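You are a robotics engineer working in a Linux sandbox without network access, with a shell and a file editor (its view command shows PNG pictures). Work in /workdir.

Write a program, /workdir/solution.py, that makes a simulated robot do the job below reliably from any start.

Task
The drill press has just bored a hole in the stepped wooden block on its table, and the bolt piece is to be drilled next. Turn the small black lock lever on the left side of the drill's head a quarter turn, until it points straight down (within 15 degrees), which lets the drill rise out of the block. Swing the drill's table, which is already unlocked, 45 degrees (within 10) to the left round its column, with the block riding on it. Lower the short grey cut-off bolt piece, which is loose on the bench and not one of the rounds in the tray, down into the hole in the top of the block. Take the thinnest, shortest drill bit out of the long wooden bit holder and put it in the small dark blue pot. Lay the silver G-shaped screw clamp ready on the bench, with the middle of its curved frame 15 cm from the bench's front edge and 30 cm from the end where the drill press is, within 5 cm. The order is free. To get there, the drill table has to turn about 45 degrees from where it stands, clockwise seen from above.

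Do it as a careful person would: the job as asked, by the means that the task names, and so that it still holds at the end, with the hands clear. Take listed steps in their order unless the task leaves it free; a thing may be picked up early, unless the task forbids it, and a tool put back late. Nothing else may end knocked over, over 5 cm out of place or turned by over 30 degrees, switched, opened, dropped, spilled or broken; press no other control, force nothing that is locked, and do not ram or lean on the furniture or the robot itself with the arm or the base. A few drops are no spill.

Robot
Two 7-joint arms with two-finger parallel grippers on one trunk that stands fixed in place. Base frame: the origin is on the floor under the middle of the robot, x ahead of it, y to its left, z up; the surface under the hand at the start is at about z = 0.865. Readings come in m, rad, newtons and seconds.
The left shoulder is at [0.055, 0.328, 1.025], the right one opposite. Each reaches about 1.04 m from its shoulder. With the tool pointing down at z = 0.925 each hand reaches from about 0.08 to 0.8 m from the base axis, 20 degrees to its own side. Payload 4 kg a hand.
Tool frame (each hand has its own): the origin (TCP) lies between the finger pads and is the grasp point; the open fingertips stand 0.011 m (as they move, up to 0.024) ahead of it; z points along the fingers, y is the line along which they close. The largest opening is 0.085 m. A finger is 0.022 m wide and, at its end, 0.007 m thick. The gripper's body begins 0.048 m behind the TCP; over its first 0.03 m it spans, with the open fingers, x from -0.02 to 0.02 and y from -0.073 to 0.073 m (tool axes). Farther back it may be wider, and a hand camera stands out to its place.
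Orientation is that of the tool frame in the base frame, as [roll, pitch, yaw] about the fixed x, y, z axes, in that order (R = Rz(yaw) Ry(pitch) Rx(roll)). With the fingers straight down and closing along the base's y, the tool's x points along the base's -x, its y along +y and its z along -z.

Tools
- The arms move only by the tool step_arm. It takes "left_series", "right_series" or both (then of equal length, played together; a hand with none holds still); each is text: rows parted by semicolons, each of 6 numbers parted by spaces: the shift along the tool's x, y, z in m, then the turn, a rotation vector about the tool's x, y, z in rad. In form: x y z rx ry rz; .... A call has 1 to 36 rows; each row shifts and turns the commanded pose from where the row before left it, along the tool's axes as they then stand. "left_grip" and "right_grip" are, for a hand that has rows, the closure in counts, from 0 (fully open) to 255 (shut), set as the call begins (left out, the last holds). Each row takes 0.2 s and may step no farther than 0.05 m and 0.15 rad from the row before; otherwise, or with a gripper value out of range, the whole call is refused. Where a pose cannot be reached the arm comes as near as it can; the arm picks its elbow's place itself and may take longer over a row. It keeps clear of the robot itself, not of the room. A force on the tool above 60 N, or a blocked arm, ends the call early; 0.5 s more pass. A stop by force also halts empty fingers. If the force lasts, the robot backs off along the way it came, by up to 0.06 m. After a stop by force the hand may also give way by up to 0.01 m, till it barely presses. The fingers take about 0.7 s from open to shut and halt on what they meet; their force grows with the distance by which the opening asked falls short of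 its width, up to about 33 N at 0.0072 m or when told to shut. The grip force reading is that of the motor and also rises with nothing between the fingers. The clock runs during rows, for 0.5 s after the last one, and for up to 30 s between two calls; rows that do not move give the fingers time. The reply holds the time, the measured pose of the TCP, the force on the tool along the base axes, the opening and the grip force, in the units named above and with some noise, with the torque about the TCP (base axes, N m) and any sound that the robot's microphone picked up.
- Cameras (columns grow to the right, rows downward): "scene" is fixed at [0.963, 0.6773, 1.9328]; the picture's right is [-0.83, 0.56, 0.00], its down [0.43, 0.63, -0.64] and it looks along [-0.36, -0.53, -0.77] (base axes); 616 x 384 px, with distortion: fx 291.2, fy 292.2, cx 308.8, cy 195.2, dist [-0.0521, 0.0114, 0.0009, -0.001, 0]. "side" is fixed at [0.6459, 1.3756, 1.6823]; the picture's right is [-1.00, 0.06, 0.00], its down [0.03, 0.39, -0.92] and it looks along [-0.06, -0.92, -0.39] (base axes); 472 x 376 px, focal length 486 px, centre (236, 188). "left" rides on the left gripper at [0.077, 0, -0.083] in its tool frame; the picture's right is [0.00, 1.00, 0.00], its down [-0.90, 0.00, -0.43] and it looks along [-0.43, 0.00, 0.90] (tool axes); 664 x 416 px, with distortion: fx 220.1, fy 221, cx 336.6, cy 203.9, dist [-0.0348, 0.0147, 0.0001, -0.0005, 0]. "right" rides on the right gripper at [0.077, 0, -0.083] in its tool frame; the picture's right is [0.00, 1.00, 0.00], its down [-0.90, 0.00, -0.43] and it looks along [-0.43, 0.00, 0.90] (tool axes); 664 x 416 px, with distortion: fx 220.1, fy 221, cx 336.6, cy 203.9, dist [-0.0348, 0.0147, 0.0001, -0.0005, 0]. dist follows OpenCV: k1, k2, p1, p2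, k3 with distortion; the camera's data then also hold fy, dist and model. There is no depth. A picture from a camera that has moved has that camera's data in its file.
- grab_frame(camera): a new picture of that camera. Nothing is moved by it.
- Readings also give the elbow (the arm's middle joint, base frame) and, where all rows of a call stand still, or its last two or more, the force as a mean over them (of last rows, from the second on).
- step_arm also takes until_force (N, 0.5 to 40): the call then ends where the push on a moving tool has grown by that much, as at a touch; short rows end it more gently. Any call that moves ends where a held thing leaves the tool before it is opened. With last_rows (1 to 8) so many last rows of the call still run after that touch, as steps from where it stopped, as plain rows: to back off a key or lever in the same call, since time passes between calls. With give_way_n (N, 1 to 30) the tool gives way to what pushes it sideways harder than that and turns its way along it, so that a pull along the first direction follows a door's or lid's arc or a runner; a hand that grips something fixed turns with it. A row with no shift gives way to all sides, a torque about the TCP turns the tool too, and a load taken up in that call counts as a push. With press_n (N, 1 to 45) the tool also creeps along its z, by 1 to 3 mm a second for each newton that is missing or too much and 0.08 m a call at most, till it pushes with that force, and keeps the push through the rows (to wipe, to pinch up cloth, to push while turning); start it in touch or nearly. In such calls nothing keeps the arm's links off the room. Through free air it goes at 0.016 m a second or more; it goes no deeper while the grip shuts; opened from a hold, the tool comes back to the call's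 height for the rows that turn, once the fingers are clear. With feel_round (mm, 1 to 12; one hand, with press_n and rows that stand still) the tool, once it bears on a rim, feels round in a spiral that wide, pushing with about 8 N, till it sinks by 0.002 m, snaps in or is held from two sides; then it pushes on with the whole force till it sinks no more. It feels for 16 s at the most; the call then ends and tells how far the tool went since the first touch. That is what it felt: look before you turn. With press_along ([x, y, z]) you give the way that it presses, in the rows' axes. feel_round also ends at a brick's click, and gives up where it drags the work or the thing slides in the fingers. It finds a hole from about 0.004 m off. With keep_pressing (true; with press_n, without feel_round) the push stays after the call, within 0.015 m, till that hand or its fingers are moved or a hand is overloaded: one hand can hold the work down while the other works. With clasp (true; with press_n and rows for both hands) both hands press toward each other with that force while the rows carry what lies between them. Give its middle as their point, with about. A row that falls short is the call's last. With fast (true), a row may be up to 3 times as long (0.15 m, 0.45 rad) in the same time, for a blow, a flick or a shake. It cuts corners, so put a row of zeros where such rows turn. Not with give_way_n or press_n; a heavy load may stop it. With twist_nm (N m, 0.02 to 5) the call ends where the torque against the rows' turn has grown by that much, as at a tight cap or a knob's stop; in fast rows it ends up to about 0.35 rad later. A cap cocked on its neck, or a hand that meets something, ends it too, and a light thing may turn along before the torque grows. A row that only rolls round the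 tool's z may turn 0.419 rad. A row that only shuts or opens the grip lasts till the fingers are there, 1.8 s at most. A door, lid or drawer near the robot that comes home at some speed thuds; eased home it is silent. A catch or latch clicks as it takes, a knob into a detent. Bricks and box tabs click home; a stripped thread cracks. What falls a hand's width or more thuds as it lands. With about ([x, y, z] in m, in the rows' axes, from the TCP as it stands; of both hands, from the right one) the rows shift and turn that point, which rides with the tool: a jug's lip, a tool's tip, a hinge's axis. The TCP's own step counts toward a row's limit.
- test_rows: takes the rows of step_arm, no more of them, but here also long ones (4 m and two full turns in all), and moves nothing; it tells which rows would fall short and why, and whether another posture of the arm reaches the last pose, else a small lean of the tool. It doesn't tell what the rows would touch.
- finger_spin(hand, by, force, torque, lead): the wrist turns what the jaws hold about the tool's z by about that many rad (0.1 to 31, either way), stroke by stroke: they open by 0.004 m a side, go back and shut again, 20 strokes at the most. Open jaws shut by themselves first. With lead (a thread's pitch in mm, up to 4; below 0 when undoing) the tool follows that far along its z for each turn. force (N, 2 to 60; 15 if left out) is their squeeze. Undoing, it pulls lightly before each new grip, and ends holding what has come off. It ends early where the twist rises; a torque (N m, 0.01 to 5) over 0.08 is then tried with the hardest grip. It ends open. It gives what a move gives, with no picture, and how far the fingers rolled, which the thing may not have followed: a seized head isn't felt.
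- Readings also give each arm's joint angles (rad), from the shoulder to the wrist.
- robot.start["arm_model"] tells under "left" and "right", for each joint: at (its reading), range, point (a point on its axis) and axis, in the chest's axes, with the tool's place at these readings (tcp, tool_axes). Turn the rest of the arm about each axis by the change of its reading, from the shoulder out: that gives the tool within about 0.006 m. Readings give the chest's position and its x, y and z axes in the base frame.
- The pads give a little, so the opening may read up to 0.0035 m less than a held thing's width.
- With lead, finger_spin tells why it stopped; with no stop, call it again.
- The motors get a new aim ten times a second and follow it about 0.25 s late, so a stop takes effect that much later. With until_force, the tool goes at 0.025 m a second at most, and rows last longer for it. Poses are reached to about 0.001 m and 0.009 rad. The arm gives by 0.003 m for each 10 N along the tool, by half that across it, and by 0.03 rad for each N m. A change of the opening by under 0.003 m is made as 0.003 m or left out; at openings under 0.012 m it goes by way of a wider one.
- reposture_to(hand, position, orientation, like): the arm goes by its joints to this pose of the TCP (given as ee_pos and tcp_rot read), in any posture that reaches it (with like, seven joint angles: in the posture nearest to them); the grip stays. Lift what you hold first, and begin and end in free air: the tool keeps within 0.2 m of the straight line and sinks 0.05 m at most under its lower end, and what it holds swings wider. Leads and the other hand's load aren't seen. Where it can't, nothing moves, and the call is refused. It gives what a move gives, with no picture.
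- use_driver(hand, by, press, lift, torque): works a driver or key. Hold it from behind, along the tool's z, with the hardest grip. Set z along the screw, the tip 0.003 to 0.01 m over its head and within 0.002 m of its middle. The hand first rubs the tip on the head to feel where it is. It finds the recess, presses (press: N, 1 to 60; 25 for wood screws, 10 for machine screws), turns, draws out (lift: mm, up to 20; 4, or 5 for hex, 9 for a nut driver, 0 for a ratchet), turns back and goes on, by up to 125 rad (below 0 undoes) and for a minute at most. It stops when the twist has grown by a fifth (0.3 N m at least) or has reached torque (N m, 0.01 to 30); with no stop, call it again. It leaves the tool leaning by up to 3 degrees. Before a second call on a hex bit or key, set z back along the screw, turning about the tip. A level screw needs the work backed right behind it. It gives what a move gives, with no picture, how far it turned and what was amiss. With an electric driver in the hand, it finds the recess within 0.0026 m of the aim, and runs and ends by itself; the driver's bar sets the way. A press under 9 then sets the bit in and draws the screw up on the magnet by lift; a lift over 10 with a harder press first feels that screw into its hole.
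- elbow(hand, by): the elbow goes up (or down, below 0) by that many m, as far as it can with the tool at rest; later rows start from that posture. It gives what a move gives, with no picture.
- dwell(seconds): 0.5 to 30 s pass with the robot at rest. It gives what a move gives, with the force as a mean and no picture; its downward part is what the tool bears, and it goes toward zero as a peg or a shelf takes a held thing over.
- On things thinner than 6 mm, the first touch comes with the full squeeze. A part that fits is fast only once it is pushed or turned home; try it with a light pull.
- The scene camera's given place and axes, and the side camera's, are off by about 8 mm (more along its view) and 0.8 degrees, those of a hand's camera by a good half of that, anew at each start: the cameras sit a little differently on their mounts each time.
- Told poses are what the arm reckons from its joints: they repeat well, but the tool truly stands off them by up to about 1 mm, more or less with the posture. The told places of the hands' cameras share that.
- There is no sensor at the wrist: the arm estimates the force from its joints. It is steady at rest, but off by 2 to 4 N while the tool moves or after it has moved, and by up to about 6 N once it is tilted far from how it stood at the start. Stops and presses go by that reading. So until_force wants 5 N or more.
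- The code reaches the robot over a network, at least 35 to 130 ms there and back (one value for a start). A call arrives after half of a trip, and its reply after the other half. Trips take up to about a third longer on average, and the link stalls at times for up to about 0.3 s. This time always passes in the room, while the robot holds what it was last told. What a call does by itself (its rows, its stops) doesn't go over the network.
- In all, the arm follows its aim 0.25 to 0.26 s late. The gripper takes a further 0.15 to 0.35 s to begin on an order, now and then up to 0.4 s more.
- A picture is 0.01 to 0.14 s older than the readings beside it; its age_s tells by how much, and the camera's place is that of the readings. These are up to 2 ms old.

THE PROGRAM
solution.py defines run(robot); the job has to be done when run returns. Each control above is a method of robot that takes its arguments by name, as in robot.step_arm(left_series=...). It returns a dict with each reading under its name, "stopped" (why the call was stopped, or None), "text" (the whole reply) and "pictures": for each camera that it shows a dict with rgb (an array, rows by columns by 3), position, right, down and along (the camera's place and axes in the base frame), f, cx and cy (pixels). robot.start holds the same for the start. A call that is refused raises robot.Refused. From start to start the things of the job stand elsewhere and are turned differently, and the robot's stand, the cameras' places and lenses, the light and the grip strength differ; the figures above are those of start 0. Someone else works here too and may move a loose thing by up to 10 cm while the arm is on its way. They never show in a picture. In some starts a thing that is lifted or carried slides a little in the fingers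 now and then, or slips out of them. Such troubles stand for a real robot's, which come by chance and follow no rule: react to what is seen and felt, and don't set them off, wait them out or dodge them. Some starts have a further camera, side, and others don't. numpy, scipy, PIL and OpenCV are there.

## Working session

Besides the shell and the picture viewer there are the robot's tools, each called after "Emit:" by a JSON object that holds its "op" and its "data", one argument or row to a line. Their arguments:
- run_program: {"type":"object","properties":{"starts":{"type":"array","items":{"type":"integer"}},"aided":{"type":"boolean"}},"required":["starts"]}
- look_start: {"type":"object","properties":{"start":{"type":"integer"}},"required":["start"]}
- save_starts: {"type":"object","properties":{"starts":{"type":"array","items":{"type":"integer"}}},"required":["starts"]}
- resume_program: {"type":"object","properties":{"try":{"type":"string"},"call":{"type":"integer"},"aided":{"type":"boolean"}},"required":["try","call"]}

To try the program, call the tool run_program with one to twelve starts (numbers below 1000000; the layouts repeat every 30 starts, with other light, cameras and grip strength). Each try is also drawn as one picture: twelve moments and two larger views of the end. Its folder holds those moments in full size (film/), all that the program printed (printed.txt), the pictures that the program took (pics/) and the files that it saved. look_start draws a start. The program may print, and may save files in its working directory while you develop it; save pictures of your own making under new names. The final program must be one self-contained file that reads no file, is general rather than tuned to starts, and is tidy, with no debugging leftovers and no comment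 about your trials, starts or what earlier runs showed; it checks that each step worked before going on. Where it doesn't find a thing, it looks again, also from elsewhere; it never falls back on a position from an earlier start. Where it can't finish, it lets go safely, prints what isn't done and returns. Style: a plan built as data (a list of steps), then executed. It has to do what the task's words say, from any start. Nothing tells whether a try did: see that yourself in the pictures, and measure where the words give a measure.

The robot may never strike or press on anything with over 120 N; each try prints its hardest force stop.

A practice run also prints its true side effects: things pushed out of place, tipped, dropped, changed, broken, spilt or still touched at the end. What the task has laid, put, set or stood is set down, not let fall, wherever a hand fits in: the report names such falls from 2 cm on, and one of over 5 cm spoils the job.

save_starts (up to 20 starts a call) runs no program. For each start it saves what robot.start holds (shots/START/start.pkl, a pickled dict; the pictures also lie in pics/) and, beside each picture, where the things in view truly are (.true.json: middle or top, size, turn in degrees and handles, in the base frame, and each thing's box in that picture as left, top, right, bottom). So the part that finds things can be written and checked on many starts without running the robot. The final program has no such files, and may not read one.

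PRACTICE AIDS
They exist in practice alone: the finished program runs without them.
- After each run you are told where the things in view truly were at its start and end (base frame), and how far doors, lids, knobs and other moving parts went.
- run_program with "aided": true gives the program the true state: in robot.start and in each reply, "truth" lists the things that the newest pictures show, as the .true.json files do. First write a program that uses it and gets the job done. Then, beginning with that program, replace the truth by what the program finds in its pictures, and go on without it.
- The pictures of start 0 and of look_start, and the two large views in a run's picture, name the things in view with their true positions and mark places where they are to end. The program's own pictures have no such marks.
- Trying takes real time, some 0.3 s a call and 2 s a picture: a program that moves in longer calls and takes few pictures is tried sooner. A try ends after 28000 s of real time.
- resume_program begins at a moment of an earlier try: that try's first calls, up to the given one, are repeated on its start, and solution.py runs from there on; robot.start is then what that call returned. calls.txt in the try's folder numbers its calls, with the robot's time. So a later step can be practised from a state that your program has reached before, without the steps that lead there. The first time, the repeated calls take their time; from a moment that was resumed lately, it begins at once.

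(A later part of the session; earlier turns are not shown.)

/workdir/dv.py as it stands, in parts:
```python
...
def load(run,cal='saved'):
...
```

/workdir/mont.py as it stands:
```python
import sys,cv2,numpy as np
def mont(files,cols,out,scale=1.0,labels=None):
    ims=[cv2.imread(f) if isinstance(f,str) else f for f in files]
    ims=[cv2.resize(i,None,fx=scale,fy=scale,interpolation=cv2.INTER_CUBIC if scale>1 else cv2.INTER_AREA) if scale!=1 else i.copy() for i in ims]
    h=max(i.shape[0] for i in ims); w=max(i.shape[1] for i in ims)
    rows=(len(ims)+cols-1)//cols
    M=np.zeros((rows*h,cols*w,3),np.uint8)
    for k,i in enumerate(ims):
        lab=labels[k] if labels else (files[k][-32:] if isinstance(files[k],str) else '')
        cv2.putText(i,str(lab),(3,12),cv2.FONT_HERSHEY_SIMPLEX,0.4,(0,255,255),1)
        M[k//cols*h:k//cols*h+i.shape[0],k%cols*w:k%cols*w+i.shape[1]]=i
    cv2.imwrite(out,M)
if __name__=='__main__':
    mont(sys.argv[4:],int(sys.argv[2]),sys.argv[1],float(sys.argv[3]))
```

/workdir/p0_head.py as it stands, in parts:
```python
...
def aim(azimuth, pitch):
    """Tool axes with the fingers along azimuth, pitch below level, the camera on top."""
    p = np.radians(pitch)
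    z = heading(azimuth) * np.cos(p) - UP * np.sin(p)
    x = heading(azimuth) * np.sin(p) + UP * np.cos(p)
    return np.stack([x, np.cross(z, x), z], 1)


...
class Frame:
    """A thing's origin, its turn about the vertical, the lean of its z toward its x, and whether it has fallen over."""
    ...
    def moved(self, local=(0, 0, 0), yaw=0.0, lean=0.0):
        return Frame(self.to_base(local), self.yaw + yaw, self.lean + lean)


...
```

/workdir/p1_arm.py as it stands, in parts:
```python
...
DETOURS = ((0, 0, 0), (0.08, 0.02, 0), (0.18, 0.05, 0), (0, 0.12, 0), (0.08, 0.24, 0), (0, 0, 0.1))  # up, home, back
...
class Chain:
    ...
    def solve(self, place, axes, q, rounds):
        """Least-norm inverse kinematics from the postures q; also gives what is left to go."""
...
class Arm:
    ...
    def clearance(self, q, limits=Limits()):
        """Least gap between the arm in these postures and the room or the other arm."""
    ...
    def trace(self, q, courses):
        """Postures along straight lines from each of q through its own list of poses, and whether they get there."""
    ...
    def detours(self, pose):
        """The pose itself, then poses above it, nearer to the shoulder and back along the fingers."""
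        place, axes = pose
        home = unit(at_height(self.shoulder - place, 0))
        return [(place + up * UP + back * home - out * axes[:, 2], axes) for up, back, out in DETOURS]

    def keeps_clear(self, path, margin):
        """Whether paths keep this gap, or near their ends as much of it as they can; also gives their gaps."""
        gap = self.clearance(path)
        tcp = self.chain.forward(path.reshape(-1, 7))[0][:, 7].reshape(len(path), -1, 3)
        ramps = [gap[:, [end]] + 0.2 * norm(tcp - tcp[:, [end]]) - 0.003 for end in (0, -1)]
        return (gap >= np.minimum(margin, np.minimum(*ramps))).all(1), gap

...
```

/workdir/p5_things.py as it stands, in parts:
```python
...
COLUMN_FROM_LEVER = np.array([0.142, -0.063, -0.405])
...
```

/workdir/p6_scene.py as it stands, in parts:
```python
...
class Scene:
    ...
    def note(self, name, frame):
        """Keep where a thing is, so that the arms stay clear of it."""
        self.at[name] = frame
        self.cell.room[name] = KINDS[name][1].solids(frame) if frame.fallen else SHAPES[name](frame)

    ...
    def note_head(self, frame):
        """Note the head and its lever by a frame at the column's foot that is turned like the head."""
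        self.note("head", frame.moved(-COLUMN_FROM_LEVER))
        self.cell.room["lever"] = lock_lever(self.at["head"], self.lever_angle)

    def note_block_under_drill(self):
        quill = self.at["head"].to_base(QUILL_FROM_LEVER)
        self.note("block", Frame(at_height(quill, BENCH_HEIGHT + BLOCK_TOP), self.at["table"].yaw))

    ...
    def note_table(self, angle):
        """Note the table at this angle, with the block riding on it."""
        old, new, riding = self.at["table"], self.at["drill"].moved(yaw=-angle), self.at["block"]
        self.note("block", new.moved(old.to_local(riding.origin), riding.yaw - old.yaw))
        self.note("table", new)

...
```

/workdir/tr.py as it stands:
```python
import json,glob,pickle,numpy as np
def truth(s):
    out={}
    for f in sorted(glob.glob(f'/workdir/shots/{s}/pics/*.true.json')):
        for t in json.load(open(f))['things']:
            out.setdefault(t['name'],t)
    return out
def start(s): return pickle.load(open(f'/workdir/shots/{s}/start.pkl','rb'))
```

```bash
cd /workdir && awk -F'[][ ]' '$2>=425' runs/073_start234/log.txt | cut -c1-190 | head -50; cat t52.py; cat dv.py; ls runs/073_start234; sed -n '338,341p' runs/073_start234/calls.txt | cut -c1-300
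```

```text
[425 1155s] step r [ 0.67   -0.152   1.0936] F [ 0.3 -0.7 -2.4] w 0.0232 f0   
[425 1155s]   reposture REPOSTURE right cpu1.8
[426 1160s] step r [ 0.67   -0.152   1.0936] F [ 0.4 -0.9 -2.2] w 0.0232 f0   
[426 1160s]   reposture REPOSTURE right cpu1.2
[427 1163s] step r [ 0.67   -0.152   1.0936] F [ 0.2 -0.8 -2.1] w 0.0232 f0   
[428 1168s] repo r [ 0.56   -0.0263  1.3432] F [-0.9 -0.4 -0.4] w 0.0232 f0   
[429 1171s] repo r [ 0.3397 -0.2926  1.3037] F [-1.5 -2.   0. ] w 0.0232 f0   
[430 1175s] repo r [ 0.0123 -0.5999  1.2306] F [-3.2 -1.6 -0.3] w 0.0232 f0   
[431 1180s] repo r [ 0.4095 -0.6632  1.2456] F [-0.5  0.1 -1.1] w 0.0232 f0   
[431 1180s]   reposture REPOSTURE right cpu1.0
[431 1180s] TROUBLE neither hand gets to a place to look from
[431 1180s] ===== lower the bolt into the hole
[432 1182s] step r [ 0.3821 -0.6469  1.1747] F [-1.2 -0.2 -1.2] w 0.0232 f0   
[433 1182s] step r [ 0.3841 -0.6472  1.1745] F [-2.1  0.5 -0.3] w 0.0232 f0   
[433 1182s]   reach r 24 ways az -50 p 70 cost 0.0 q [-0.9  0.1 -0.1  1.4  0.1  1.3 -0.1] cpu0.1
[434 1189s] step l [ 0.6081 -0.0704  1.1088] F [-0.1  1.2 -1.1] w 0.0852 f0   
[435 1190s] step l [ 0.6092 -0.0715  1.1088] F [-1.4  0.4 -0.6] w 0.0852 f0   
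[435 1190s]   reach l 112 ways az -52 p 30 cost 0.5 q [-0.1  0.5 -0.9  1.7  0.5  0.1 -0. ] cpu0.2
[437 1192s] look insert_bolt/pick/pick/see_bolt/see_table
[438 1193s] step l [ 0.6546 -0.1108  1.0817] F [-0.2  0.3 -0.4] w 0.0852 f0   
[439 1194s] step l [ 0.6553 -0.1103  1.0816] F [ 0.   0.8 -0.8] w 0.0852 f0   
[439 1194s]   reach l 112 ways az -63 p 53 cost 0.0 q [ 0.2  0.8 -0.8  1.   0.3  0.9  0.4] cpu0.2
[441 1195s] look insert_bolt/pick/pick/see_bolt/see_table
[441 1195s]   note block [ 0.6843 -0.1664  1.033 ] -44.5  err [-0.7  0.6] true [ 0.685 -0.167  1.009] yaw -136.0 tilt None cpu0.0
[441 1195s]   note table [ 0.782  -0.2505  0.865 ] -45.4  err [ 1.  -0.5] now 45.1 cpu0.0
[441 1195s]   fit 0.49 d=[1.9 0.1 0. ] -0.6 cpu0.2
[441 1195s]   fit 0.49 d=[-0.  0.  0.] 0.0 cpu0.1
[441 1195s]   note block [ 0.6862 -0.1663  1.033 ] -45.2  err [1.2 0.7] true [ 0.685 -0.167  1.009] yaw -136.0 tilt None cpu0.0
[441 1195s]   shows_bolt True cpu0.2
[441 1195s]   best_hold bolt None cpu4.0
[441 1195s] TROUBLE neither arm finds a clear way to the bolt
[441 1195s] rss 494 cpu 501.11801178
"""map of where a fallen bit can be taken: t52.py LAYOUT"""
import sys,tr
from dv import *
import dv
from multiprocessing import Pool
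class R:
    def __init__(s,n): s.start=tr.start(n)
def mk(M,n):
    T=tr.truth(n); j=M.Job(R(n)); B=j.at['bench']=M.Frame(np.array([0.2,-0.38,0.865])+shift_of(n)); j.cell.room.update(M.bench_room(B)); d=B.moved((0.581,0.08,0))
    j.note('drill',d); j.note('table',d); j.note_head(d); j.note_block_under_drill(); j.note('holder',B.moved((0.71,0.816,0)))
    j.note('pot',M.Frame(at_height(T['dip pot']['centre'],0.865))); j.note('clamp',M.Frame(at_height(T['rusty screw clamp']['centre'],0.865),T['rusty screw clamp']['yaw']+90))
    j.at['bit']=j.at['holder']; j.cell.parked.add(j.cell.arms['right']); return j
def one(a):
    n,dx,dy,yaw=a
    j=mk(dv,n); H=j.at['holder']
    if dx>-0.027-0.0015-0.0305*abs(np.cos(np.radians(yaw))) and dy<0.03 and dx<0: return ' # '
    j.note('bit',Frame(H.to_base((dx,dy,0)),yaw,fallen=True))
    arm=j.cell.arms['left']; c=[]
    for h in HOLDS['bit'][1]:
        w,l=j.taking(h); r=arm.rank(w,replace(l,alone=True))
        if r: c.append(r[0][0])
    return '%3.0f'%min(c) if c else ' . '
if __name__=='__main__':
    n=int(sys.argv[1]); dy=float(sys.argv[2]); j=mk(dv,n); print(j.at['holder'].origin, j.cell.arms['left'].chain.arm_length, j.cell.arms['left'].chain.hand_length)
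    yaws=range(0,180,15); dxs=(-0.032,-0.04,-0.048,-0.056,-0.065,-0.08,-0.1,-0.13)
    with Pool(4) as p: out=p.map(one,[(n,dx,dy,y) for dx in dxs for y in yaws])
    print('dx     '+' '.join('%3d'%y for y in yaws))
    for i,dx in enumerate(dxs): print('%6.3f'%dx,' '.join(out[i*12:i*12+12]))
import json,pickle,sys,time,os,glob
import numpy as np
for f in sorted(glob.glob('/workdir/p[0-9]_*.py')): exec(compile(open(f).read(),f,'exec'))
np.set_printoptions(precision=4,suppress=True,linewidth=200)
from mont import mont
def load(run,cal='saved'):
    mounts={h:Mount() for h in HANDS}; out=[]
    with open(glob.glob(f'/workdir/runs/{run}*/shots.pkl')[0],'rb') as f:
        while True:
            try: r=pickle.load(f)
            except EOFError: break
            h,p,pl,ax,op=r[:5]
            s=Shot(p,mounts[h],(pl,ax),op,r[5] if len(r)>5 else ()); s.hand=h; out.append(s)
            if len(r)>5: s.truth,s.tag,s.err=r[6:9]
            if cal=='fit': mounts[h].add(s)
            else:
                if mounts[h].wood is None: mounts[h].wood=wood_tint(s)
                if len(r)>5: mounts[h].error=s.err
    return out
def bgr(s,k=1):
    im=np.clip(s.rgb if hasattr(s,'rgb') else s,0,255).astype(np.uint8)
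    im=np.ascontiguousarray(im[...,::-1]) if im.ndim==3 else cv2.cvtColor(im,cv2.COLOR_GRAY2BGR)
    return cv2.resize(im,None,fx=k,fy=k,interpolation=cv2.INTER_CUBIC) if k!=1 else im
def poly(im,s,pts,k=1,col=(0,255,0),closed=False):
    pts=np.array(pts,float)
    if closed: pts=np.vstack([pts,pts[:1]])
    P=np.concatenate([np.linspace(a,b,8) for a,b in zip(pts,pts[1:])]); u=s.project(P)
    if np.abs(u).max()<1100: cv2.polylines(im,[np.round(((u+.5)*k-.5)*16).astype(np.int32)],False,col,1,cv2.LINE_AA,4)
def wire(im,s,so,k=1,col=(0,255,0)):
    l,h,r=np.array(so.low),np.array(so.high),so.rounding; ring=[]
    for (cx,cy),a0 in zip([(h[0]-r,h[1]-r),(l[0]+r,h[1]-r),(l[0]+r,l[1]+r),(h[0]-r,l[1]+r)],(0,90,180,270)):
        ring+=[np.array([cx,cy,0])+r*heading(a0+a) for a in((0,30,60,90) if r else (0,))]
    ring=np.array(ring)
    for z in(l[2],h[2]): poly(im,s,so.frame.to_base(ring+[0,0,z]),k,col,True)
    for p in ring[::max(1,len(ring)//4)]: poly(im,s,so.frame.to_base([p+[0,0,l[2]],p+[0,0,h[2]]]),k,col)
def mark(im,s,p,k=1,col=(0,0,255),r=4):
    for u in np.atleast_2d(s.project(p)):
        if np.abs(u).max()<2000: cv2.circle(im,tuple(np.round(((u+.5)*k-.5)*16).astype(int).tolist()),int(r*16),col,1,cv2.LINE_AA,4)
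def tri(obs):
    A=np.zeros((3,3));b=np.zeros(3)
    for s,u in obs:
        r=s.rays(u); M=np.eye(3)-np.outer(r,r); A+=M; b+=M@s.place
    p=np.linalg.solve(A,b); return p,[float(norm(s.project(p)-u).round(1)) for s,u in obs]
def loadpics(run,hand,mount=None,opening=0.085):
    mount=mount or Mount(); out=[]
    for f in sorted(glob.glob(f'/workdir/runs/{run}*/pics/*_{hand}.png')):
        p=json.load(open(f[:-3]+'json')); p['rgb']=cv2.imread(f)[...,::-1]; s=Shot(p,mount,None,opening); s.name=os.path.basename(f)[:3]; s.hand=hand
        t=np.radians(25.5); M=np.array([[0,1,0],[-np.cos(t),0,-np.sin(t)],[-np.sin(t),0,np.cos(t)]]); R=s.told_axes@M
        s.tool=(s.told_place-R@CAMERA_PLACE,R); out.append(s)
    return out

def post(foot,r,h): return rod(Frame(np.array(foot,float)),r,0,h)
def dots(im,s,pts,k=1,col=(0,255,0)):
    for u in s.project(pts):
        if np.abs(u).max()<2000: cv2.circle(im,tuple(np.round(((u+.5)*k-.5)*16).astype(int).tolist()),8,col,-1,cv2.LINE_AA,4)
def crop(im,s,p,k,w,h=None):
    h=h or w; u=(s.project(p)+.5)*k; return cv2.getRectSubPix(im,(int(w*k),int(h*k)),(float(u[0]),float(u[1])))
def escore(shots,solids,screens=()):
    t=0;n=0
    for s in shots:
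        try: p,nm=visible_edges(s,solids,screens)
        except Exception: continue
        if not len(p): continue
        pr=s.sample(s.edges,p)[0]; x,y=nm.T; ac=(pr*np.c_[x*x,2*x*y,y*y]).sum(1); sl=np.sqrt(np.maximum(2*ac-pr[:,0]-pr[:,2],0)); t+=(sl/(sl+.08)).sum(); n+=len(p)
    return t/max(n,1)
def dims(sets,x,make,steps=(0.002,0.001,0.0005),rng=3):
    x=np.array(x,float)
    f=lambda x: np.mean([escore(sh,*make(F,x)) for sh,F in sets])
    for st in steps:
        for i in range(len(x)):
            c=[x+np.eye(len(x))[i]*st*k for k in range(-rng,rng+1)]; v=[f(y) for y in c]; x=c[int(np.argmax(v))]
    return x,max(v)
def shift_of(n):
    import tr; return at_height(np.array(tr.truth(n%30)['drill table']['centre'])-tr.truth(0)['drill table']['centre'],0)+np.array(tr.truth(0)['workbench']['top'])-[0.65,0.54,0.865]
def draw(s,solids,k=2,screens=()):
    im=bgr(s,k); dots(im,s,visible_edges(s,solids,screens)[0],k); return im
calls.txt
film
film.png
log.txt
pics
printed.txt
shots.pkl
solution.py
338 815.7 s step_arm
339 816.9 s step_arm
340 819.1 s step_arm
341 822.2 s step_arm
```

```bash
cd /workdir && grep -E "note (drill|head|holder|pot|clamp)|reach l" runs/073_start234/log.txt | awk -F'[][ ]' '$2<=339' | cut -c1-130 | tail -12; grep -E " (step|repo) l" runs/073_start234/log.txt | awk -F'[][ ]' '$2<=339' | tail -1 | cut -c1-100; grep -E "note (drill|head) " runs/073_start234/log.txt | cut -c1-70; python3 -c "
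import tr,numpy as np
s=tr.start(24); print(np.array(s['arm_model']['right']['range']))"
```

```text
[204 493s]   reach l 1 ways az -43 p 30 cost 0.0 q [-1.9 -0.5 -2.1  1.7 -1.7  0.6  1.5] cpu0.3
[208 499s]   reach l 1 ways az -63 p 52 cost 0.0 q [-2.3 -0.8 -2.1  1.  -1.2  1.3  1.1] cpu0.0
[217 528s]   reach l 10 ways az -3 p 46 cost 3.7 q [ 0.9  1.  -0.7  0.9  1.4  1.3 -1.6] cpu1.5
[221 532s]   reach l 1 ways az -43 p 30 cost 0.0 q [ 0.   0.5 -0.9  1.7  1.6  0.2 -1.3] cpu0.0
[226 538s]   reach l 1 ways az -63 p 52 cost 0.0 q [ 0.1  1.  -1.4  0.9  0.9  1.1  0.1] cpu0.0
[230 555s]   reach l 24 ways az 50 p 70 cost 0.0 q [-1.4  0.6 -1.3  1.1  0.8  1.6 -0.6] cpu0.1
[242 584s]   reach l 1 ways az -43 p 30 cost 0.0 q [ 0.1  0.4 -0.7  1.7  1.5  0.1 -1.3] cpu0.1
[246 589s]   reach l 1 ways az -63 p 52 cost 0.0 q [ 0.1  1.  -1.3  0.9  0.9  1.1  0.1] cpu0.0
[250 606s]   reach l 24 ways az 50 p 70 cost 0.0 q [-1.4  0.5 -1.2  1.1  0.7  1.5 -0.5] cpu0.1
[270 648s]   reach l 1 ways az -43 p 30 cost 0.0 q [ 0.3  0.4 -0.4  1.8  1.   0.  -0.8] cpu0.0
[274 652s]   reach l 1 ways az -63 p 52 cost 0.0 q [ 0.1  0.9 -1.2  1.   0.8  1.   0.1] cpu0.0
[278 666s]   reach l 24 ways az 50 p 70 cost 0.0 q [-1.3  0.5 -1.1  1.1  0.6  1.5 -0.4] cpu0.1
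[278 666s] step l [0.4433 0.717  1.1747] F [-0.3  0.7 -0.6] w 0.0852 f0   
[41 65s]   note drill [ 0.782  -0.2505  0.865 ] -0.4  err [ 1.  -0.5] 
[41 65s]   note head [ 0.6404 -0.1867  1.27  ] -0.4  true pivot [0.635
[51 111s]   note head [ 0.6366 -0.2002  1.2702] 4.3  true pivot [0.635
[59 138s]   note head [ 0.6366 -0.2002  1.2702] 4.3  true pivot [0.635
[71 160s]   note head [ 0.6368 -0.2014  1.2704] 5.1  true pivot [0.635
[[-3.05433  3.05433]
 [-2.19911  2.19911]
 [-3.05433  3.05433]
 [ 0.03491  2.53073]
 [-3.05433  3.05433]
 [-2.04204  2.04204]
 [-3.05433  3.05433]]
```

```bash
cd /workdir && cat > t57.py <<'EOF'
import sys,tr,t52
from dv import *
import dv
def setarm(j,hand,place,axes,q0,w):
    a=j.cell.arms[hand]; q,left=a.chain.solve(np.array([place]),np.array([axes]),np.array([q0],float),40)
    r=j.cell.reading=dict(j.cell.reading)
    r[hand+'_joint angles']=q[0]; r[hand+'_ee_pos']=np.array(place); r[hand+'_tcp_rot']=Rotation.from_matrix(axes).as_euler('xyz'); r[hand+'_grip_width']=w
    return q[0],left
def state():
    j=t52.mk(dv,24)
    j.note('drill',Frame(np.array([0.782,-0.2505,0.865]),-0.4)); j.note('table',j.at['drill']); j.lever_angle=90
    j.note_head(Frame(np.array([0.6368,-0.2014,1.2704]),5.1).moved(COLUMN_FROM_LEVER)); j.note_block_under_drill(); j.note_table(45)
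    print(setarm(j,'left',[0.4433,0.717,1.1747],aim(50,70),[-1.3,0.5,-1.1,1.1,0.6,1.5,-0.4],0.085))
    print(setarm(j,'right',[0.67,-0.152,1.0936],aim(-45,7),[-2.1,-0.9,-1.8,1.,-0.3,1.3,-0.9],0.0232))
    return j
if __name__=='__main__':
    j=state(); a=j.cell.arms['right']
    exits=a.detours((a.place,a.axes)); path,good=a.trace(a.q,[[p] for p in exits]); clear,gap=a.keeps_clear(path,0.012)
    for k in range(len(exits)): print(DETOURS[k],good[k],clear[k],(gap[k]*1000).round(0),path[k,-1].round(2))
    room=dict(j.cell.room)
    for n in room:
        j.cell.room={n:room[n]}; print(n,(a.clearance(path[5])*1000).round(0))
EOF
python3 t57.py
```

```text
(array([-1.3591,  0.482 , -1.0884,  1.1114,  0.5853,  1.458 , -0.4516]), array([0.]))
(array([-1.7926, -1.3616, -1.5073,  1.3693, -0.0886,  0.7801, -1.2968]), array([0.]))
(0, 0, 0) True True [28. 28. 28. 28. 28. 28. 28. 28. 28. 28. 28. 28.] [-1.79 -1.36 -1.51  1.37 -0.09  0.78 -1.3 ]
(0.08, 0.02, 0) True True [28. 26. 25. 24. 23. 22. 21. 20. 18. 17. 16. 15.] [-1.76 -1.23 -1.45  1.35 -0.03  0.82 -1.2 ]
(0.18, 0.05, 0) True False [28. 25. 22. 19. 16. 13. 11.  4.  2.  2.  3. -0.] [-1.72 -1.07 -1.38  1.27  0.03  0.91 -1.07]
(0, 0.12, 0) True True [ 28.  19.  11.   3.  -5. -13. -22. -30. -38. -46. -54. -62.] [-1.52 -1.34 -1.44  1.76 -0.06  0.65 -1.28]
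(0.08, 0.24, 0) True False [ 28.  11.  -5. -21. -38. -54. -69. -84. -95. -92. -80. -79.] [-1.22 -1.21 -1.22  1.96  0.07  0.7  -1.16]
(0, 0, 0.1) True True [ 28.  23.  17.  12.   8.   3.  -2.  -7. -11. -16. -20. -24.] [-1.63 -1.36 -1.47  1.32 -0.07  0.98 -1.31]
left [100. 100. 100. 100. 100. 100. 100. 100. 100. 100. 100. 100.]
right [100. 100. 100. 100. 100. 100. 100. 100. 100. 100. 100. 100.]
mast [ 28.  23.  17.  12.   8.   3.  -2.  -7. -11. -16. -20. -24.]
bench [100. 100. 100. 100. 100. 100. 100. 100. 100. 100. 100. 100.]
clutter [100. 100. 100. 100. 100. 100. 100. 100. 100. 100. 100. 100.]
tools [ 83.  85.  88.  91.  94.  97. 100. 100. 100. 100. 100. 100.]
wall [100. 100. 100. 100. 100. 100. 100. 100. 100. 100. 100. 100.]
drill [100. 100. 100. 100. 100. 100. 100. 100. 100. 100. 100. 100.]
table [ 68.  73.  78.  84.  90.  97.  98. 100. 100. 100. 100. 100.]
head [ 65.  70.  75.  81.  88.  94. 100. 100. 100. 100. 100. 100.]
lever [ 84.  92. 100. 100. 100. 100. 100. 100. 100. 100. 100. 100.]
block [48. 49. 50. 52. 55. 59. 65. 70. 77. 83. 90. 98.]
holder [100. 100. 100. 100. 100. 100. 100. 100. 100. 100. 100. 100.]
pot [100. 100. 100. 100. 100. 100. 100. 100. 100. 100. 100. 100.]
clamp [100. 100. 100. 100. 100. 100. 100. 100. 100. 100. 100. 100.]
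```

```bash
cd /workdir && grep -nE "TROUBLE|best_hold|DROPPING" runs/073_start224/log.txt | cut -c1-110 | sed -n '1,60p'
```

```text
119:[80 176s]   best_hold bolt ('right', 50, 0) cpu1.8
158:[102 237s]   best_hold bolt ('left', 50, 0) cpu0.9
179:[112 258s] DROPPING bolt drill [ 0.5221 -0.248   0.985 ] []
189:[116 265s] TROUBLE the bolt slipped out of the fingers
262:[172 389s]   best_hold bolt ('right', 7, 0.5) cpu2.2
266:[172 389s]   best_hold bolt ('right', 7, 0.5) cpu2.9
288:[184 434s] TROUBLE the bolt did not come between the fingers
364:[242 556s]   best_hold bolt ('right', 0, 0) cpu1.9
368:[242 556s]   best_hold bolt ('right', 0, 0) cpu1.8
390:[253 588s] DROPPING bolt drill [ 0.4814 -0.3678  0.915 ] []
417:[266 616s] TROUBLE the bolt slipped out of the fingers
450:[289 666s]   best_hold bolt ('right', 50, 0) cpu1.7
454:[289 666s]   best_hold bolt ('right', 50, 0) cpu1.9
475:[299 688s] DROPPING bolt drill [ 0.5319 -0.2781  0.985 ] []
485:[303 695s] TROUBLE the bolt slipped out of the fingers
519:[327 750s]   best_hold bolt ('right', 7, 0.5) cpu1.6
523:[327 750s]   best_hold bolt ('right', 7, 0.5) cpu1.6
551:[342 786s] TROUBLE the bolt slipped out of the fingers
589:[368 832s]   best_hold bolt None cpu1.1
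592:[368 832s]   best_hold bolt ('right', -44, 1) cpu1.3
593:[368 832s]   best_hold bolt ('right', -44, 1) cpu1.3
606:[375 855s] TROUBLE the bolt did not come between the fingers
640:[399 902s]   best_hold bolt None cpu1.8
643:[399 902s]   best_hold bolt ('right', -44, 1) cpu2.1
644:[399 902s]   best_hold bolt ('right', -44, 1) cpu2.2
660:[408 927s] TROUBLE the bolt did not come between the fingers
694:[432 976s]   best_hold bolt None cpu1.3
697:[432 976s]   best_hold bolt ('left', -44, 1) cpu1.4
698:[432 976s]   best_hold bolt ('left', -44, 1) cpu1.4
714:[441 1004s] TROUBLE the bolt did not come between the fingers
742:[460 1036s]   best_hold bolt None cpu1.3
745:[460 1036s]   best_hold bolt ('left', -44, 1) cpu1.5
746:[460 1036s]   best_hold bolt ('left', -44, 1) cpu1.5
762:[469 1071s] TROUBLE the bolt did not come between the fingers
790:[488 1103s]   best_hold bolt None cpu1.3
793:[488 1103s]   best_hold bolt ('left', -44, 1) cpu1.5
794:[488 1103s]   best_hold bolt ('left', -44, 1) cpu1.5
813:[499 1139s] TROUBLE the bolt did not come between the fingers
840:[518 1176s]   best_hold bolt None cpu1.4
843:[518 1176s]   best_hold bolt ('right', -44, 1) cpu1.5
844:[518 1176s]   best_hold bolt ('right', -44, 1) cpu1.5
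913:[559 1268s]   best_hold bolt ('right', 7, 0.5) cpu5.0
917:[559 1268s]   best_hold bolt ('right', 7, 0.5) cpu4.8
935:[568 1298s] TROUBLE the bolt did not come between the fingers
965:[589 1343s]   best_hold bolt ('right', 7, 0.5) cpu4.2
969:[589 1343s]   best_hold bolt ('right', 7, 0.5) cpu4.3
988:[599 1373s] TROUBLE the bolt did not come between the fingers
1018:[620 1417s]   best_hold bolt ('right', 7, 0.5) cpu3.9
1022:[620 1417s]   best_hold bolt ('right', 7, 0.5) cpu3.9
```

```bash
cd /workdir && sed -n '586,606p;645,660p;699,714p' runs/073_start224/log.txt | cut -c1-200 | sed -E 's/ +/ /g'
```

```text
[368 832s] note bolt [ 0.5236 -0.2642 0.865 ] 73.9 FALLEN err [ 0.6 -2.2] true [ 0.523 -0.262 0.87 ] yaw 168.0 tilt 90 cpu0.0
[368 832s] note block [ 0.6825 -0.2661 1.033 ] -45.1 err [ 0.5 -0.1] true [ 0.682 -0.266 1.009] yaw -135.0 tilt None cpu0.0
[368 832s] note table [ 0.7815 -0.3495 0.865 ] -45.3 err [0.5 0.5] now 45.2 cpu0.0
[368 832s] best_hold bolt None cpu1.1
[368 832s] note block [ 0.6825 -0.2661 1.033 ] -45.1 err [ 0.5 -0.1] true [ 0.682 -0.266 1.009] yaw -135.0 tilt None cpu0.0
[368 832s] note table [ 0.7815 -0.3495 0.865 ] -45.3 err [0.5 0.5] now 45.2 cpu0.0
[368 832s] best_hold bolt ('right', -44, 1) cpu1.3
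[368 832s] best_hold bolt ('right', -44, 1) cpu1.3
[369 845s] step r [ 0.4197 -0.2478 1.022 ] F [-0.1 -1.1 2.1] w 0.0316 f0 {'right_grip': 160} 
[370 848s] step r [ 0.4998 -0.2113 0.9395] F [ 1.7 -1.5 1.3] w 0.0316 f0 
[371 848s] step r [ 0.5016 -0.2121 0.9406] F [ 1.6 -0.1 1.7] w 0.0316 f0 
[371 848s] reach r 10 ways az -66 p 46 cost 3.7 q [ 0.3 0.7 -0.7 1.7 1.1 1.5 -2.5] cpu0.3
[373 849s] look free_bolt/bring_nearer/pick/pick/is_still_there
[373 849s] fit 0.96 d=[-0.4 0.5 0. ] 1.7 cpu0.1
[373 849s] fit 0.82 d=[0.4 1. 0. ] -3.2 cpu0.1
[373 849s] likeness 0.96 cpu0.0
[373 849s] recheck ok cpu0.1
[373 849s] note bolt [ 0.5236 -0.2627 0.865 ] 72.5 FALLEN err [ 0.6 -0.7] true [ 0.523 -0.262 0.87 ] yaw 168.0 tilt 90 cpu0.0
[374 854s] step r [ 0.5173 -0.2476 0.8949] F [-0.4 1.2 -0.1] w 0.0316 f0 {'until_force': 9} stopped in row 18 (right hand): the force on the tool changed by as much as was asked; the commanded pose 
[375 855s] step r [ 0.5012 -0.213 0.9411] F [ 0.2 -0.7 0.1] w 0.0316 f0 
[375 855s] TROUBLE the bolt did not come between the fingers
[400 910s] step r [ 0.4228 -0.2376 1.0214] F [-1.5 0.7 2.8] w 0.0325 f0 {'right_grip': 160} 
[401 912s] step r [ 0.4228 -0.2376 1.0214] F [-1.4 0.7 2.4] w 0.0325 f0 
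[402 916s] repo r [ 0.4523 -0.2246 1.1201] F [ 1.2 -1.3 1.8] w 0.0325 f0 
[402 916s] reposture REPOSTURE right cpu0.7
[403 919s] step r [ 0.4996 -0.2122 0.9397] F [1.5 0. 1.1] w 0.0325 f0 
[404 920s] step r [ 0.5005 -0.2115 0.9406] F [0.7 0.7 1.1] w 0.0325 f0 
[404 920s] reach r 10 ways az -66 p 46 cost 5.7 q [ 0.6 0.6 -0.2 1.7 0.9 1.3 -2.4] cpu2.0
[406 920s] look free_bolt/bring_nearer/pick/pick/is_still_there
[406 920s] fit 0.95 d=[0.3 1.5 0. ] 2.6 cpu0.1
[406 920s] fit 0.82 d=[-0. 0.4 0. ] -0.5 cpu0.1
[406 920s] likeness 0.94 cpu0.0
[406 920s] recheck ok cpu0.1
[406 920s] note bolt [ 0.524 -0.2622 0.865 ] 76.1 FALLEN err [ 1. -0.2] true [ 0.523 -0.262 0.87 ] yaw 168.0 tilt 90 cpu0.0
[407 925s] step r [ 0.5192 -0.2484 0.8933] F [ 0.1 1.3 -0.2] w 0.0325 f0 {'until_force': 9} stopped in row 18 (right hand): the force on the tool changed by as much as was asked; the commanded pose 
[408 927s] step r [ 0.4998 -0.2132 0.941 ] F [ 2.2 -0.6 1.9] w 0.0325 f0 
[408 927s] TROUBLE the bolt did not come between the fingers
[433 984s] step r [ 0.3818 -0.6484 1.1732] F [ 0.5 -0.2 0.8] w 0.0853 f0 
[434 985s] step r [ 0.3833 -0.6462 1.1746] F [ 0.8 -0.6 1. ] w 0.0853 f0 
[434 985s] reach r 24 ways az -50 p 45 cost 0.0 q [-1.2 -0.2 -0.4 1.9 -0. 0.6 -0.1] cpu0.1
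[435 987s] step l [0.3735 0.6458 1.1753] F [-1.6 -1.8 2.3] w 0.0313 f0 {'left_grip': 160} 
[436 995s] step l [ 0.4705 -0.1486 1.011 ] F [-2.7 1.5 -0.2] w 0.0313 f0 
[437 996s] step l [ 0.4973 -0.2125 0.9396] F [-1.7 2.8 0. ] w 0.0313 f0 
[437 996s] reach l 10 ways az -64 p 46 cost 7.7 q [ 0.4 0.7 -0.7 1.6 0.9 0.2 -0.5] cpu0.5
[439 997s] look free_bolt/bring_nearer/pick/pick/is_still_there
[439 997s] fit 0.95 d=[-0.7 0. 0. ] -0.2 cpu0.1
[439 997s] fit 0.79 d=[0.1 0.3 0. ] -0.2 cpu0.1
[439 997s] likeness 0.94 cpu0.0
[439 997s] recheck ok cpu0.2
[439 997s] note bolt [ 0.5232 -0.2635 0.865 ] 75.8 FALLEN err [ 0.2 -1.5] true [ 0.523 -0.262 0.87 ] yaw 168.0 tilt 90 cpu0.0
[440 1002s] step l [ 0.5173 -0.249 0.8974] F [-2.1 4.1 0.8] w 0.0313 f0 {'until_force': 9} stopped in row 18 (left hand): the force on the tool changed by as much as was asked; the commanded pose 
[441 1004s] step l [ 0.4985 -0.213 0.9395] F [-1.2 2.2 0.1] w 0.0313 f0 
[441 1004s] TROUBLE the bolt did not come between the fingers
```

```bash
cd /workdir && sed -n '/^class Kind/,$p' p4_fit.py; sed -n '1,/^def fallen_hold/p' p5_things.py
```

```text
class Kind:
    """How to know a thing: its pattern, its solids in a frame, their least scores, and the steps of a search."""
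    pattern: list
    solids: object
    least: tuple
    spacing: float
    yaws: tuple = (0.0,)
    fallen: bool = False

    spread = property(lambda self: (self.spacing, self.spacing, 0, max(np.diff(self.yaws), default=0) / 2))

    def refine(self, shots, frame):
        """Correct a frame that is nearly right; gives the scores of pattern and edges too."""
        score, frame = fit(shots, frame, self.spread, pattern=self.pattern) if self.pattern else (1.0, frame)
        edges, frame = fit(shots, frame, self.spread, self.solids(frame)) if self.solids else (1.0, frame)
        return (score, edges), frame

    def candidates(self, shots, middle, reach, count=3, yaw=0.0):
        """The likeliest frames within reach of the middle, each with how far it passes the least scores."""
        found = []
        for _, frame in search(shots, self.pattern, middle, np.broadcast_to(reach, 2), self.spacing,
                               yaw + np.array(self.yaws), count):
            scores, frame = self.refine(shots, replace(frame, fallen=self.fallen))
            surplus = [score - least for score, least in zip(scores, self.least)]
            found.append((min(surplus) + 0.1 * sum(surplus) * bool(self.solids), frame))
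        return best_first(found)

    def recheck(self, shot, frame):
        """The corrected frame, if a close shot that may show only a part of the thing still shows it there."""
        (_, edges, *_), frame = self.refine([shot], frame)
        score = likeness(shot, self.pattern, frame) if self.pattern else sharpness([shot], self.solids(frame)[:1])
        return frame if score > self.least[0] - 0.15 and (not self.solids or edges > self.least[1] - 0.1) else None


class SmallRod(Kind):
    """A kind whose silhouette is scored too, and whose pattern keeps the fit off its shadow's edges."""

    def refine(self, shots, frame):
        score, frame = fit(shots, frame, self.spread, pattern=self.pattern)
        frame = fit(shots, frame, self.spread, self.solids(frame), self.pattern)[1]
        return (score, sharpness(shots, self.solids(frame)), silhouette(shots, *self.solids(frame))), frame


# ---------------------------------------------------------------- the things on the bench

# The bench's frame stands at its front corner by the drill, with x toward the wall and y along its front edge.
BENCH_SIZE = (0.9, 1.44)
BENCH = Kind([("bright_wood", 2, rectangle((0.003, 0.003), (0.015, 0.6), 0, 0.006)),
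              ("bright_wood", -2, rectangle((-0.015, 0.003), (-0.003, 0.6), 0, 0.006)),
              ("bright_wood", 2, rectangle((0.003, 0.003), (0.3, 0.015), 0, 0.006)),
              ("bright_wood", -2, rectangle((0.003, -0.015), (0.3, -0.003), 0, 0.006))],
             None, (0.6,), 0.005, range(-20, 21, 2))


def bench_room(frame):
    """The bench, the layers over it that small things and larger tools take up, and the wall with its lamp."""
    depth, length = BENCH_SIZE
    layers = {"bench": 0.0, "clutter": 0.035, "tools": 0.075}
    room = {name: [Solid(frame, (0, 0, -1), (depth, length, height))] for name, height in layers.items()}
    room["wall"] = [Solid(frame, (depth, -2, -1), (2, 3, 2)), Solid(frame, (depth - 0.14, 0.85, 0), (2, 3, 2)),
                    Solid(frame, (0.1, -2, 0.76), (2, 3, 2))]
    return room


def drill_foot(frame):
    """The base plate and the column, in a frame at the column's foot that is turned like the bench's."""
    return [Solid(frame, (-0.235, -0.087, 0), (0.056, 0.087, 0.031), 0.02), rod(frame, 0.023, 0, 0.4)]


def drill_table(frame):
    """The table, in a frame at the column's foot that turns with it."""
    return [Solid(frame, (-0.216, -0.082, 0.111), (-0.047, 0.082, 0.122))]


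def drill_head(frame):
    """The head, its belt cover, spring cap and lever hub, and the column, in a frame at the lock lever's pivot."""
    return [Solid(frame, (-0.046, -0.105, -0.007), (0.184, -0.021, 0.085), 0.008),
            Solid(frame, (-0.045, -0.126, 0.091), (0.334, 0.0, 0.146), 0.038),
            rod(frame.moved((0.049, 0, 0.028), 90, 90), 0.023, -0.019, -0.005),
            rod(frame.moved(yaw=90, lean=90), 0.0075, -0.018, 0.009),
            rod(frame.moved(COLUMN_FROM_LEVER), 0.023, 0.2, 0.385)]


def drill_fittings(frame):
    """The buttons, cover knob, feed handles, motor, chuck and drill, and the air above, in the head's frame."""
    return [Solid(frame, (-0.062, -0.105, -0.007), (0, -0.028, 0.09)),
            Solid(frame, (0.095, 0, 0.11), (0.125, 0.03, 0.145)),
            Solid(frame, (-0.085, -0.195, -0.13), (0.18, -0.105, 0.19)),
            rod(frame.moved((0.272, -0.063, 0)), 0.06, -0.08, 0.09),
            rod(frame.moved(QUILL_FROM_LEVER), 0.022, -0.15, 0), rod(frame.moved(QUILL_FROM_LEVER), 0.005, -0.22, 0),
            Solid(frame, (-0.045, -0.195, 0.146), (0.334, 0, 0.6))]


def lock_lever(frame, angle):
    """The lever, in the head's frame, when it is turned down from level by this angle."""
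    along = frame.moved(yaw=180, lean=90 + angle)
    return [rod(along, 0.007, 0.028, 0.06), rod(along, 0.0035, 0.006, 0.028)]


def block(frame):
    """The stepped block, in a frame at the mouth of its hole."""
    return [Solid(frame, (-0.025, -0.079, -0.046), (0.025, 0.092, -0.024)),
            Solid(frame, (-0.025, -0.029, -0.024), (0.025, 0.032, 0))]


COLUMN_FROM_LEVER = np.array([0.142, -0.063, -0.405])
QUILL_FROM_LEVER = np.array([0.012, -0.063, 0])
BLOCK_TOP = 0.168
HOLE = [("dark_spots", 1, np.vstack([circle(0.0015, 0, 6), circle(0.0037, 0)])),
        ("dark_spots", -1, circle(0.0066, 0, 24))]
DRILL = Kind([("steel", 1.5, rectangle((-0.225, -0.06), (0.045, 0.07), 0.015, 0.01)),
              ("steel", 2.5, stroke([(-0.227, -0.06), (-0.227, 0.074), (0.04, 0.078)], 0.015)),
              ("steel", -3, stroke([(-0.252, -0.07), (-0.252, 0.102), (0.04, 0.102)], 0.015)),
              ("steel", -1, stroke([(-0.265, -0.07), (-0.265, 0.115), (0.04, 0.115)], 0.015))],
             lambda frame: drill_foot(frame) + drill_table(frame), (0.6, 0.25), 0.006, range(-30, 31, 3))

# The holder's frame stands under its thinnest bit. Its row of bits runs along -y: slot, width and length.
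BITS = ((0, 0.003, 0.061), (1, 0.004, 0.075), (2, 0.005, 0.086), (3, 0.006, 0.093), (4, 0.007, 0.109),
        (5, 0.008, 0.117), (7, 0.010, 0.133), (8, 0.011, 0.142))
BIT_FOOT, BIT_SPACING = 0.008, 0.034


def holder(frame):
    """The holder, and the bits that stay in it."""
    bits = [rod(frame.moved((0, -BIT_SPACING * slot, BIT_FOOT)), width / 2, 0.023, length)
            for slot, width, length in BITS[1:]]
    return [Solid(frame, (-0.027, -0.297, 0), (0.027, 0.025, 0.031)), *bits]


HOLDER = Kind([("red", 3, rectangle((-0.025, -0.29), (0.025, 0.02), 0.015, 0.005)),
               ("red", -2, stroke([(0.045, 0.04), (0.045, -0.312), (-0.045, -0.312), (-0.045, 0.04),
                                   (0.045, 0.04)], 0.015)),
               ("red", -0.5, rectangle((-0.02, 0.033), (0.02, 0.05), 0.015)),
               ("red", -0.5, rectangle((-0.02, -0.322), (0.02, -0.305), 0.015))],
              lambda frame: holder(frame)[:1], (0.4, 0.2), 0.006, range(-90, 90, 5))
BIT_RADIUS, BIT_LENGTH = BITS[0][1] / 2, BITS[0][2]
BIT = Kind([], lambda frame: [rod(frame, BIT_RADIUS, 0.027, BIT_LENGTH), *holder(frame.moved((0, 0, -BIT_FOOT)))],
           (0.29, 0.25), 0.0015)

POT_RADIUS, POT_HEIGHT, POT_FLOOR = 0.026, 0.05, 0.007
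POT = Kind([("steel", 3, np.vstack([circle(0.008, 0.05, 6), circle(0.019, 0.05)])),
            ("blue", -1.5, circle(0.015, 0.05)), ("steel", -3, circle(0.04, 0.035, 24)),
            ("blue", -1.5, circle(0.045, 0.025)), ("blue", 2, circle(0.024, 0.005))],
           lambda frame: [rod(frame, POT_RADIUS, 0, POT_HEIGHT)], (0.3, 0.48), 0.004)

BOLT_RADIUS, BOLT_LENGTH = 0.00475, 0.027
BOLT = SmallRod([("metal", 3, circle(0.002, BOLT_LENGTH, 6)), ("metal", -2, circle(0.010, BOLT_LENGTH)),
                 ("metal", -1, circle(0.018, BOLT_LENGTH)), ("metal", -1, circle(0.012, 0))],
                lambda frame: [rod(frame, BOLT_RADIUS, 0, BOLT_LENGTH)], (0.75, 0.38, 0.5), 0.002)

# The clamp's frame stands in the middle of its G, with x toward the spine and the screw's handle toward -y.
CLAMP_BOW = [(-0.04, -0.067), (-0.02, -0.069), (0.015, -0.072), (0.034, -0.06), (0.039, -0.03),
             (0.039, 0.03), (0.034, 0.06), (0.015, 0.072), (-0.02, 0.069), (-0.04, 0.065)]
CLAMP_SCREW = [(-0.037, -0.01), (-0.037, -0.15)]
CLAMP = Kind([("steel", 1.5, stroke(CLAMP_BOW, 0.016)), ("steel", 1, stroke(CLAMP_SCREW, 0.016)),
              ("steel", 1, stroke([(0.029, -0.055), (0.029, 0.055), (0.046, 0.04), (0.046, -0.04)], 0.016)),
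              ("steel", -1.5, stroke([(-0.02, -0.051), (0.018, -0.051), (0.018, 0.051), (-0.04, 0.051)], 0.016)),
              ("steel", -1.5, stroke([(-0.02, -0.088), (0.025, -0.088), (0.058, -0.05), (0.058, 0.05), (0.025, 0.088),
                                      (-0.04, 0.086)], 0.016)),
              ("steel", -0.5, stroke([(-0.05, -0.09), (-0.05, -0.135), (-0.024, -0.135), (-0.024, -0.09)], 0.016))],
             None, (0.6,), 0.004, range(-180, 180, 5))


def clamp(frame):
    return [Solid(frame, (-0.048, -0.08, 0), (0.05, 0.08, 0.025), 0.015),
            Solid(frame, (-0.045, -0.16, 0), (-0.03, 0, 0.02)),
            Solid(frame, (-0.078, -0.156, 0), (0.003, -0.144, 0.02))]


def fallen_rod(radius, length, least, spacing, step):
    """The kind of a rod that lies flat. Its frame stands under its middle, with x along it."""
    half = length / 2
    pattern = [("odd", 1, rectangle((0.002 - half, -0.4 * radius), (half - 0.002, 0.4 * radius), radius, 0.002)),
               ("odd", -1, border(half + 0.005, radius + 0.005, radius, 0.002)),
               ("odd", -0.3, rectangle((half + 0.004, -radius / 2), (half + 0.007, radius / 2), radius)),
               ("odd", -0.3, rectangle((-half - 0.004, -radius / 2), (-half - 0.007, radius / 2), radius))]
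    return SmallRod(pattern, lambda frame: [rod(frame.moved((0, 0, radius), lean=90), radius, -half, half)],
                    least, spacing, range(0, 180, step), True)


KINDS = {  # as a thing is at first, and as it is once it has fallen over
    "holder": [HOLDER], "clamp": [CLAMP], "pot": [POT],
    "bolt": [BOLT, fallen_rod(BOLT_RADIUS, BOLT_LENGTH, (0.8, 0.38, 0.7), 0.002, 12)],
    "bit": [BIT, fallen_rod(BIT_RADIUS, BIT_LENGTH, (0.75, 0.35, 0.65), 0.0012, 4)]}
SHAPES = {"drill": lambda frame: drill_foot(frame) + [rod(frame, 0.04, 0, 0.16)],
          "table": lambda frame: drill_table(frame) + [Solid(frame, (-0.14, -0.03, 0.085), (0.09, 0.03, 0.12))],
          "head": lambda frame: drill_head(frame) + drill_fittings(frame),
          "bit": lambda frame: [rod(frame, BIT_RADIUS, 0, BIT_LENGTH)],
          "block": block, "holder": holder, "clamp": clamp, "pot": POT.solids, "bolt": BOLT.solids}


def rod_balls(radius, length, foot, pitch):
    return np.array([[*(foot + along * UP @ aim(0, pitch)), radius] for along in np.arange(radius, length, 0.008)])


def upright_hold(name, radius, length, pad, height, pitch, cost):
    """The hold on an upright rod whose axis passes through this point of the pads at this height over its foot."""
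    foot = np.array(pad) - height * UP @ aim(0, pitch)
    grasps = [(np.zeros(3), azimuth, 0, 0) for azimuth in range(0, 360, 12)]
    return Hold(name, 2 * radius, foot, pitch, rod_balls(radius, length, foot, pitch), grasps, cost)


def fallen_hold(name, radius, length, skews, shifts, pinch, pitch, cost, pace=PACE):
```

```bash
cd /workdir && cat > t58.py <<'EOF'
import sys
from dv import *
run=sys.argv[1]; calls=sys.argv[2:]
out=[]
with open(glob.glob(f'/workdir/runs/{run}*/shots.pkl')[0],'rb') as f:
    while True:
        try: r=pickle.load(f)
        except EOFError: break
        if r[7].split()[0] in calls:
            im=np.ascontiguousarray(r[1]['rgb'][...,::-1]); im=cv2.resize(im[130:400,190:480],None,fx=1.7,fy=1.7,interpolation=cv2.INTER_CUBIC)
            cv2.putText(im,r[7].split()[0],(5,20),0,0.7,(0,255,0),2); out.append(im)
while len(out)%3: out.append(out[0]*0)
cv2.imwrite('v.png',np.vstack([np.hstack(out[i:i+3]) for i in range(0,len(out),3)]))
EOF
sed -n '795,813p;845,870p' runs/073_start224/log.txt | cut -c1-150 | sed -E 's/ +/ /g' | grep -v fit; python3 t58.py 073_start224 373 496 498 497 528 527 526
```

```text
[489 1117s] step r [ 0.4192 -0.2649 1.0225] F [-0.1 0.7 2.1] w 0.0853 f0 
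[490 1121s] repo r [ 0.3352 -0.7254 1.2456] F [ 0.8 -1. 0.9] w 0.0853 f0 
[490 1121s] reposture REPOSTURE right cpu0.7
[491 1122s] step r [ 0.323 -0.6964 1.1752] F [ 0.2 -0.8 0.9] w 0.0853 f0 
[492 1123s] step r [ 0.3237 -0.6979 1.1737] F [-0.3 0.2 -0.3] w 0.0853 f0 
[492 1123s] reach r 24 ways az -50 p 70 cost 0.0 q [-1. 0.1 -0. 1.4 -0. 1.3 0.1] cpu2.0
[493 1125s] step l [0.3731 0.6455 1.1748] F [-0.4 -1.6 1.6] w 0.0316 f0 {'left_grip': 160} 
[494 1131s] step l [ 0.505 -0.2121 0.9425] F [-1.7 2.5 1.1] w 0.0316 f0 
[495 1132s] step l [ 0.5008 -0.2109 0.9397] F [-1.4 2.1 0.5] w 0.0316 f0 
[495 1132s] reach l 10 ways az -66 p 46 cost 11.7 q [ 0.4 0.7 -0.5 1.6 0.3 0.2 0.2] cpu0.3
[497 1133s] look free_bolt/bring_nearer/pick/pick/is_still_there
[497 1133s] likeness 0.94 cpu0.0
[497 1133s] recheck ok cpu0.2
[497 1133s] note bolt [ 0.5234 -0.2634 0.865 ] 75.6 FALLEN err [ 0.4 -1.4] true [ 0.523 -0.262 0.87 ] yaw 168.0 tilt 90 cpu0.0
[498 1137s] step l [ 0.516 -0.2492 0.8954] F [-2. 4.2 1. ] w 0.0316 f0 {'until_force': 9} stopped in row 18 (left hand): the force on the tool ch
[499 1139s] step l [ 0.501 -0.2117 0.9399] F [-0.9 2.8 0.3] w 0.0316 f0 
[499 1139s] TROUBLE the bolt did not come between the fingers
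[519 1183s] step r [ 0.4522 -0.2456 1.0415] F [ 0.5 -1.2 1.1] w 0.0316 f0 {'right_grip': 160} 
[520 1185s] step r [ 0.4522 -0.2456 1.0415] F [ 0.6 -1.3 1.2] w 0.0316 f0 
[521 1192s] repo r [ 0.4527 -0.2236 1.1199] F [ 2.5 -1.5 0.7] w 0.0316 f0 
[521 1192s] reposture REPOSTURE right cpu0.6
[522 1195s] step r [ 0.5001 -0.2117 0.9402] F [ 1.4 -0.9 1.9] w 0.0316 f0 
[523 1195s] step r [ 0.5012 -0.2113 0.9404] F [ 1.2 -0.7 1.5] w 0.0316 f0 
[523 1195s] reach r 10 ways az -66 p 46 cost 13.7 q [ 0.7 0.6 -0. 1.7 0.8 1.3 -2.3] cpu2.0
[525 1196s] look free_bolt/bring_nearer/pick/pick/is_still_there
[525 1196s] likeness 0.94 cpu0.0
[525 1196s] recheck ok cpu0.2
[525 1196s] note bolt [ 0.524 -0.2621 0.865 ] 76.5 FALLEN err [ 1. -0.1] true [ 0.523 -0.262 0.87 ] yaw 168.0 tilt 90 cpu0.0
[526 1201s] step r [ 0.5175 -0.2493 0.8937] F [-0.8 0.5 0.1] w 0.0313 f0 {'until_force': 9} stopped in row 18 (right hand): the force on the tool c
[528 1202s] look free_bolt/bring_nearer/pick/pick/is_still_there
[528 1202s] likeness 0.66 cpu0.0
[528 1202s] recheck ok cpu0.2
[528 1202s] note bolt [ 0.5237 -0.2615 0.865 ] 80.0 FALLEN err [0.7 0.5] true [ 0.523 -0.262 0.87 ] yaw 168.0 tilt 90 cpu0.0
[529 1204s] step r [ 0.5179 -0.2488 0.8896] F [0.4 1.9 0.8] w 0.0316 f0 {'until_force': 6} 
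[530 1205s] MOVED bolt [ 0.523 -0.262 0.87 ] -> [ 0.526 -0.266 0.87 ] tilt 90 yaw -153.0
[530 1205s] step r [ 0.5178 -0.2486 0.8901] F [0.7 0.7 2.4] w 0.0093 f31 {'right_grip': 255} 
[531 1208s] HELD bolt [-0. -0. 28.] vs foot [ 9. -18. -0.] tilt 90 yaw -153.0 w 0.0093 T 
[531 1208s] step r [ 0.5172 -0.2497 0.9345] F [ 1.8 0.5 -0.3] w 0.0093 f31 
[532 1211s] HELD bolt [ 0. -0. 28.] vs foot [ 9. -18. -0.] tilt 90 yaw -153.0 w 0.0093 T 
```

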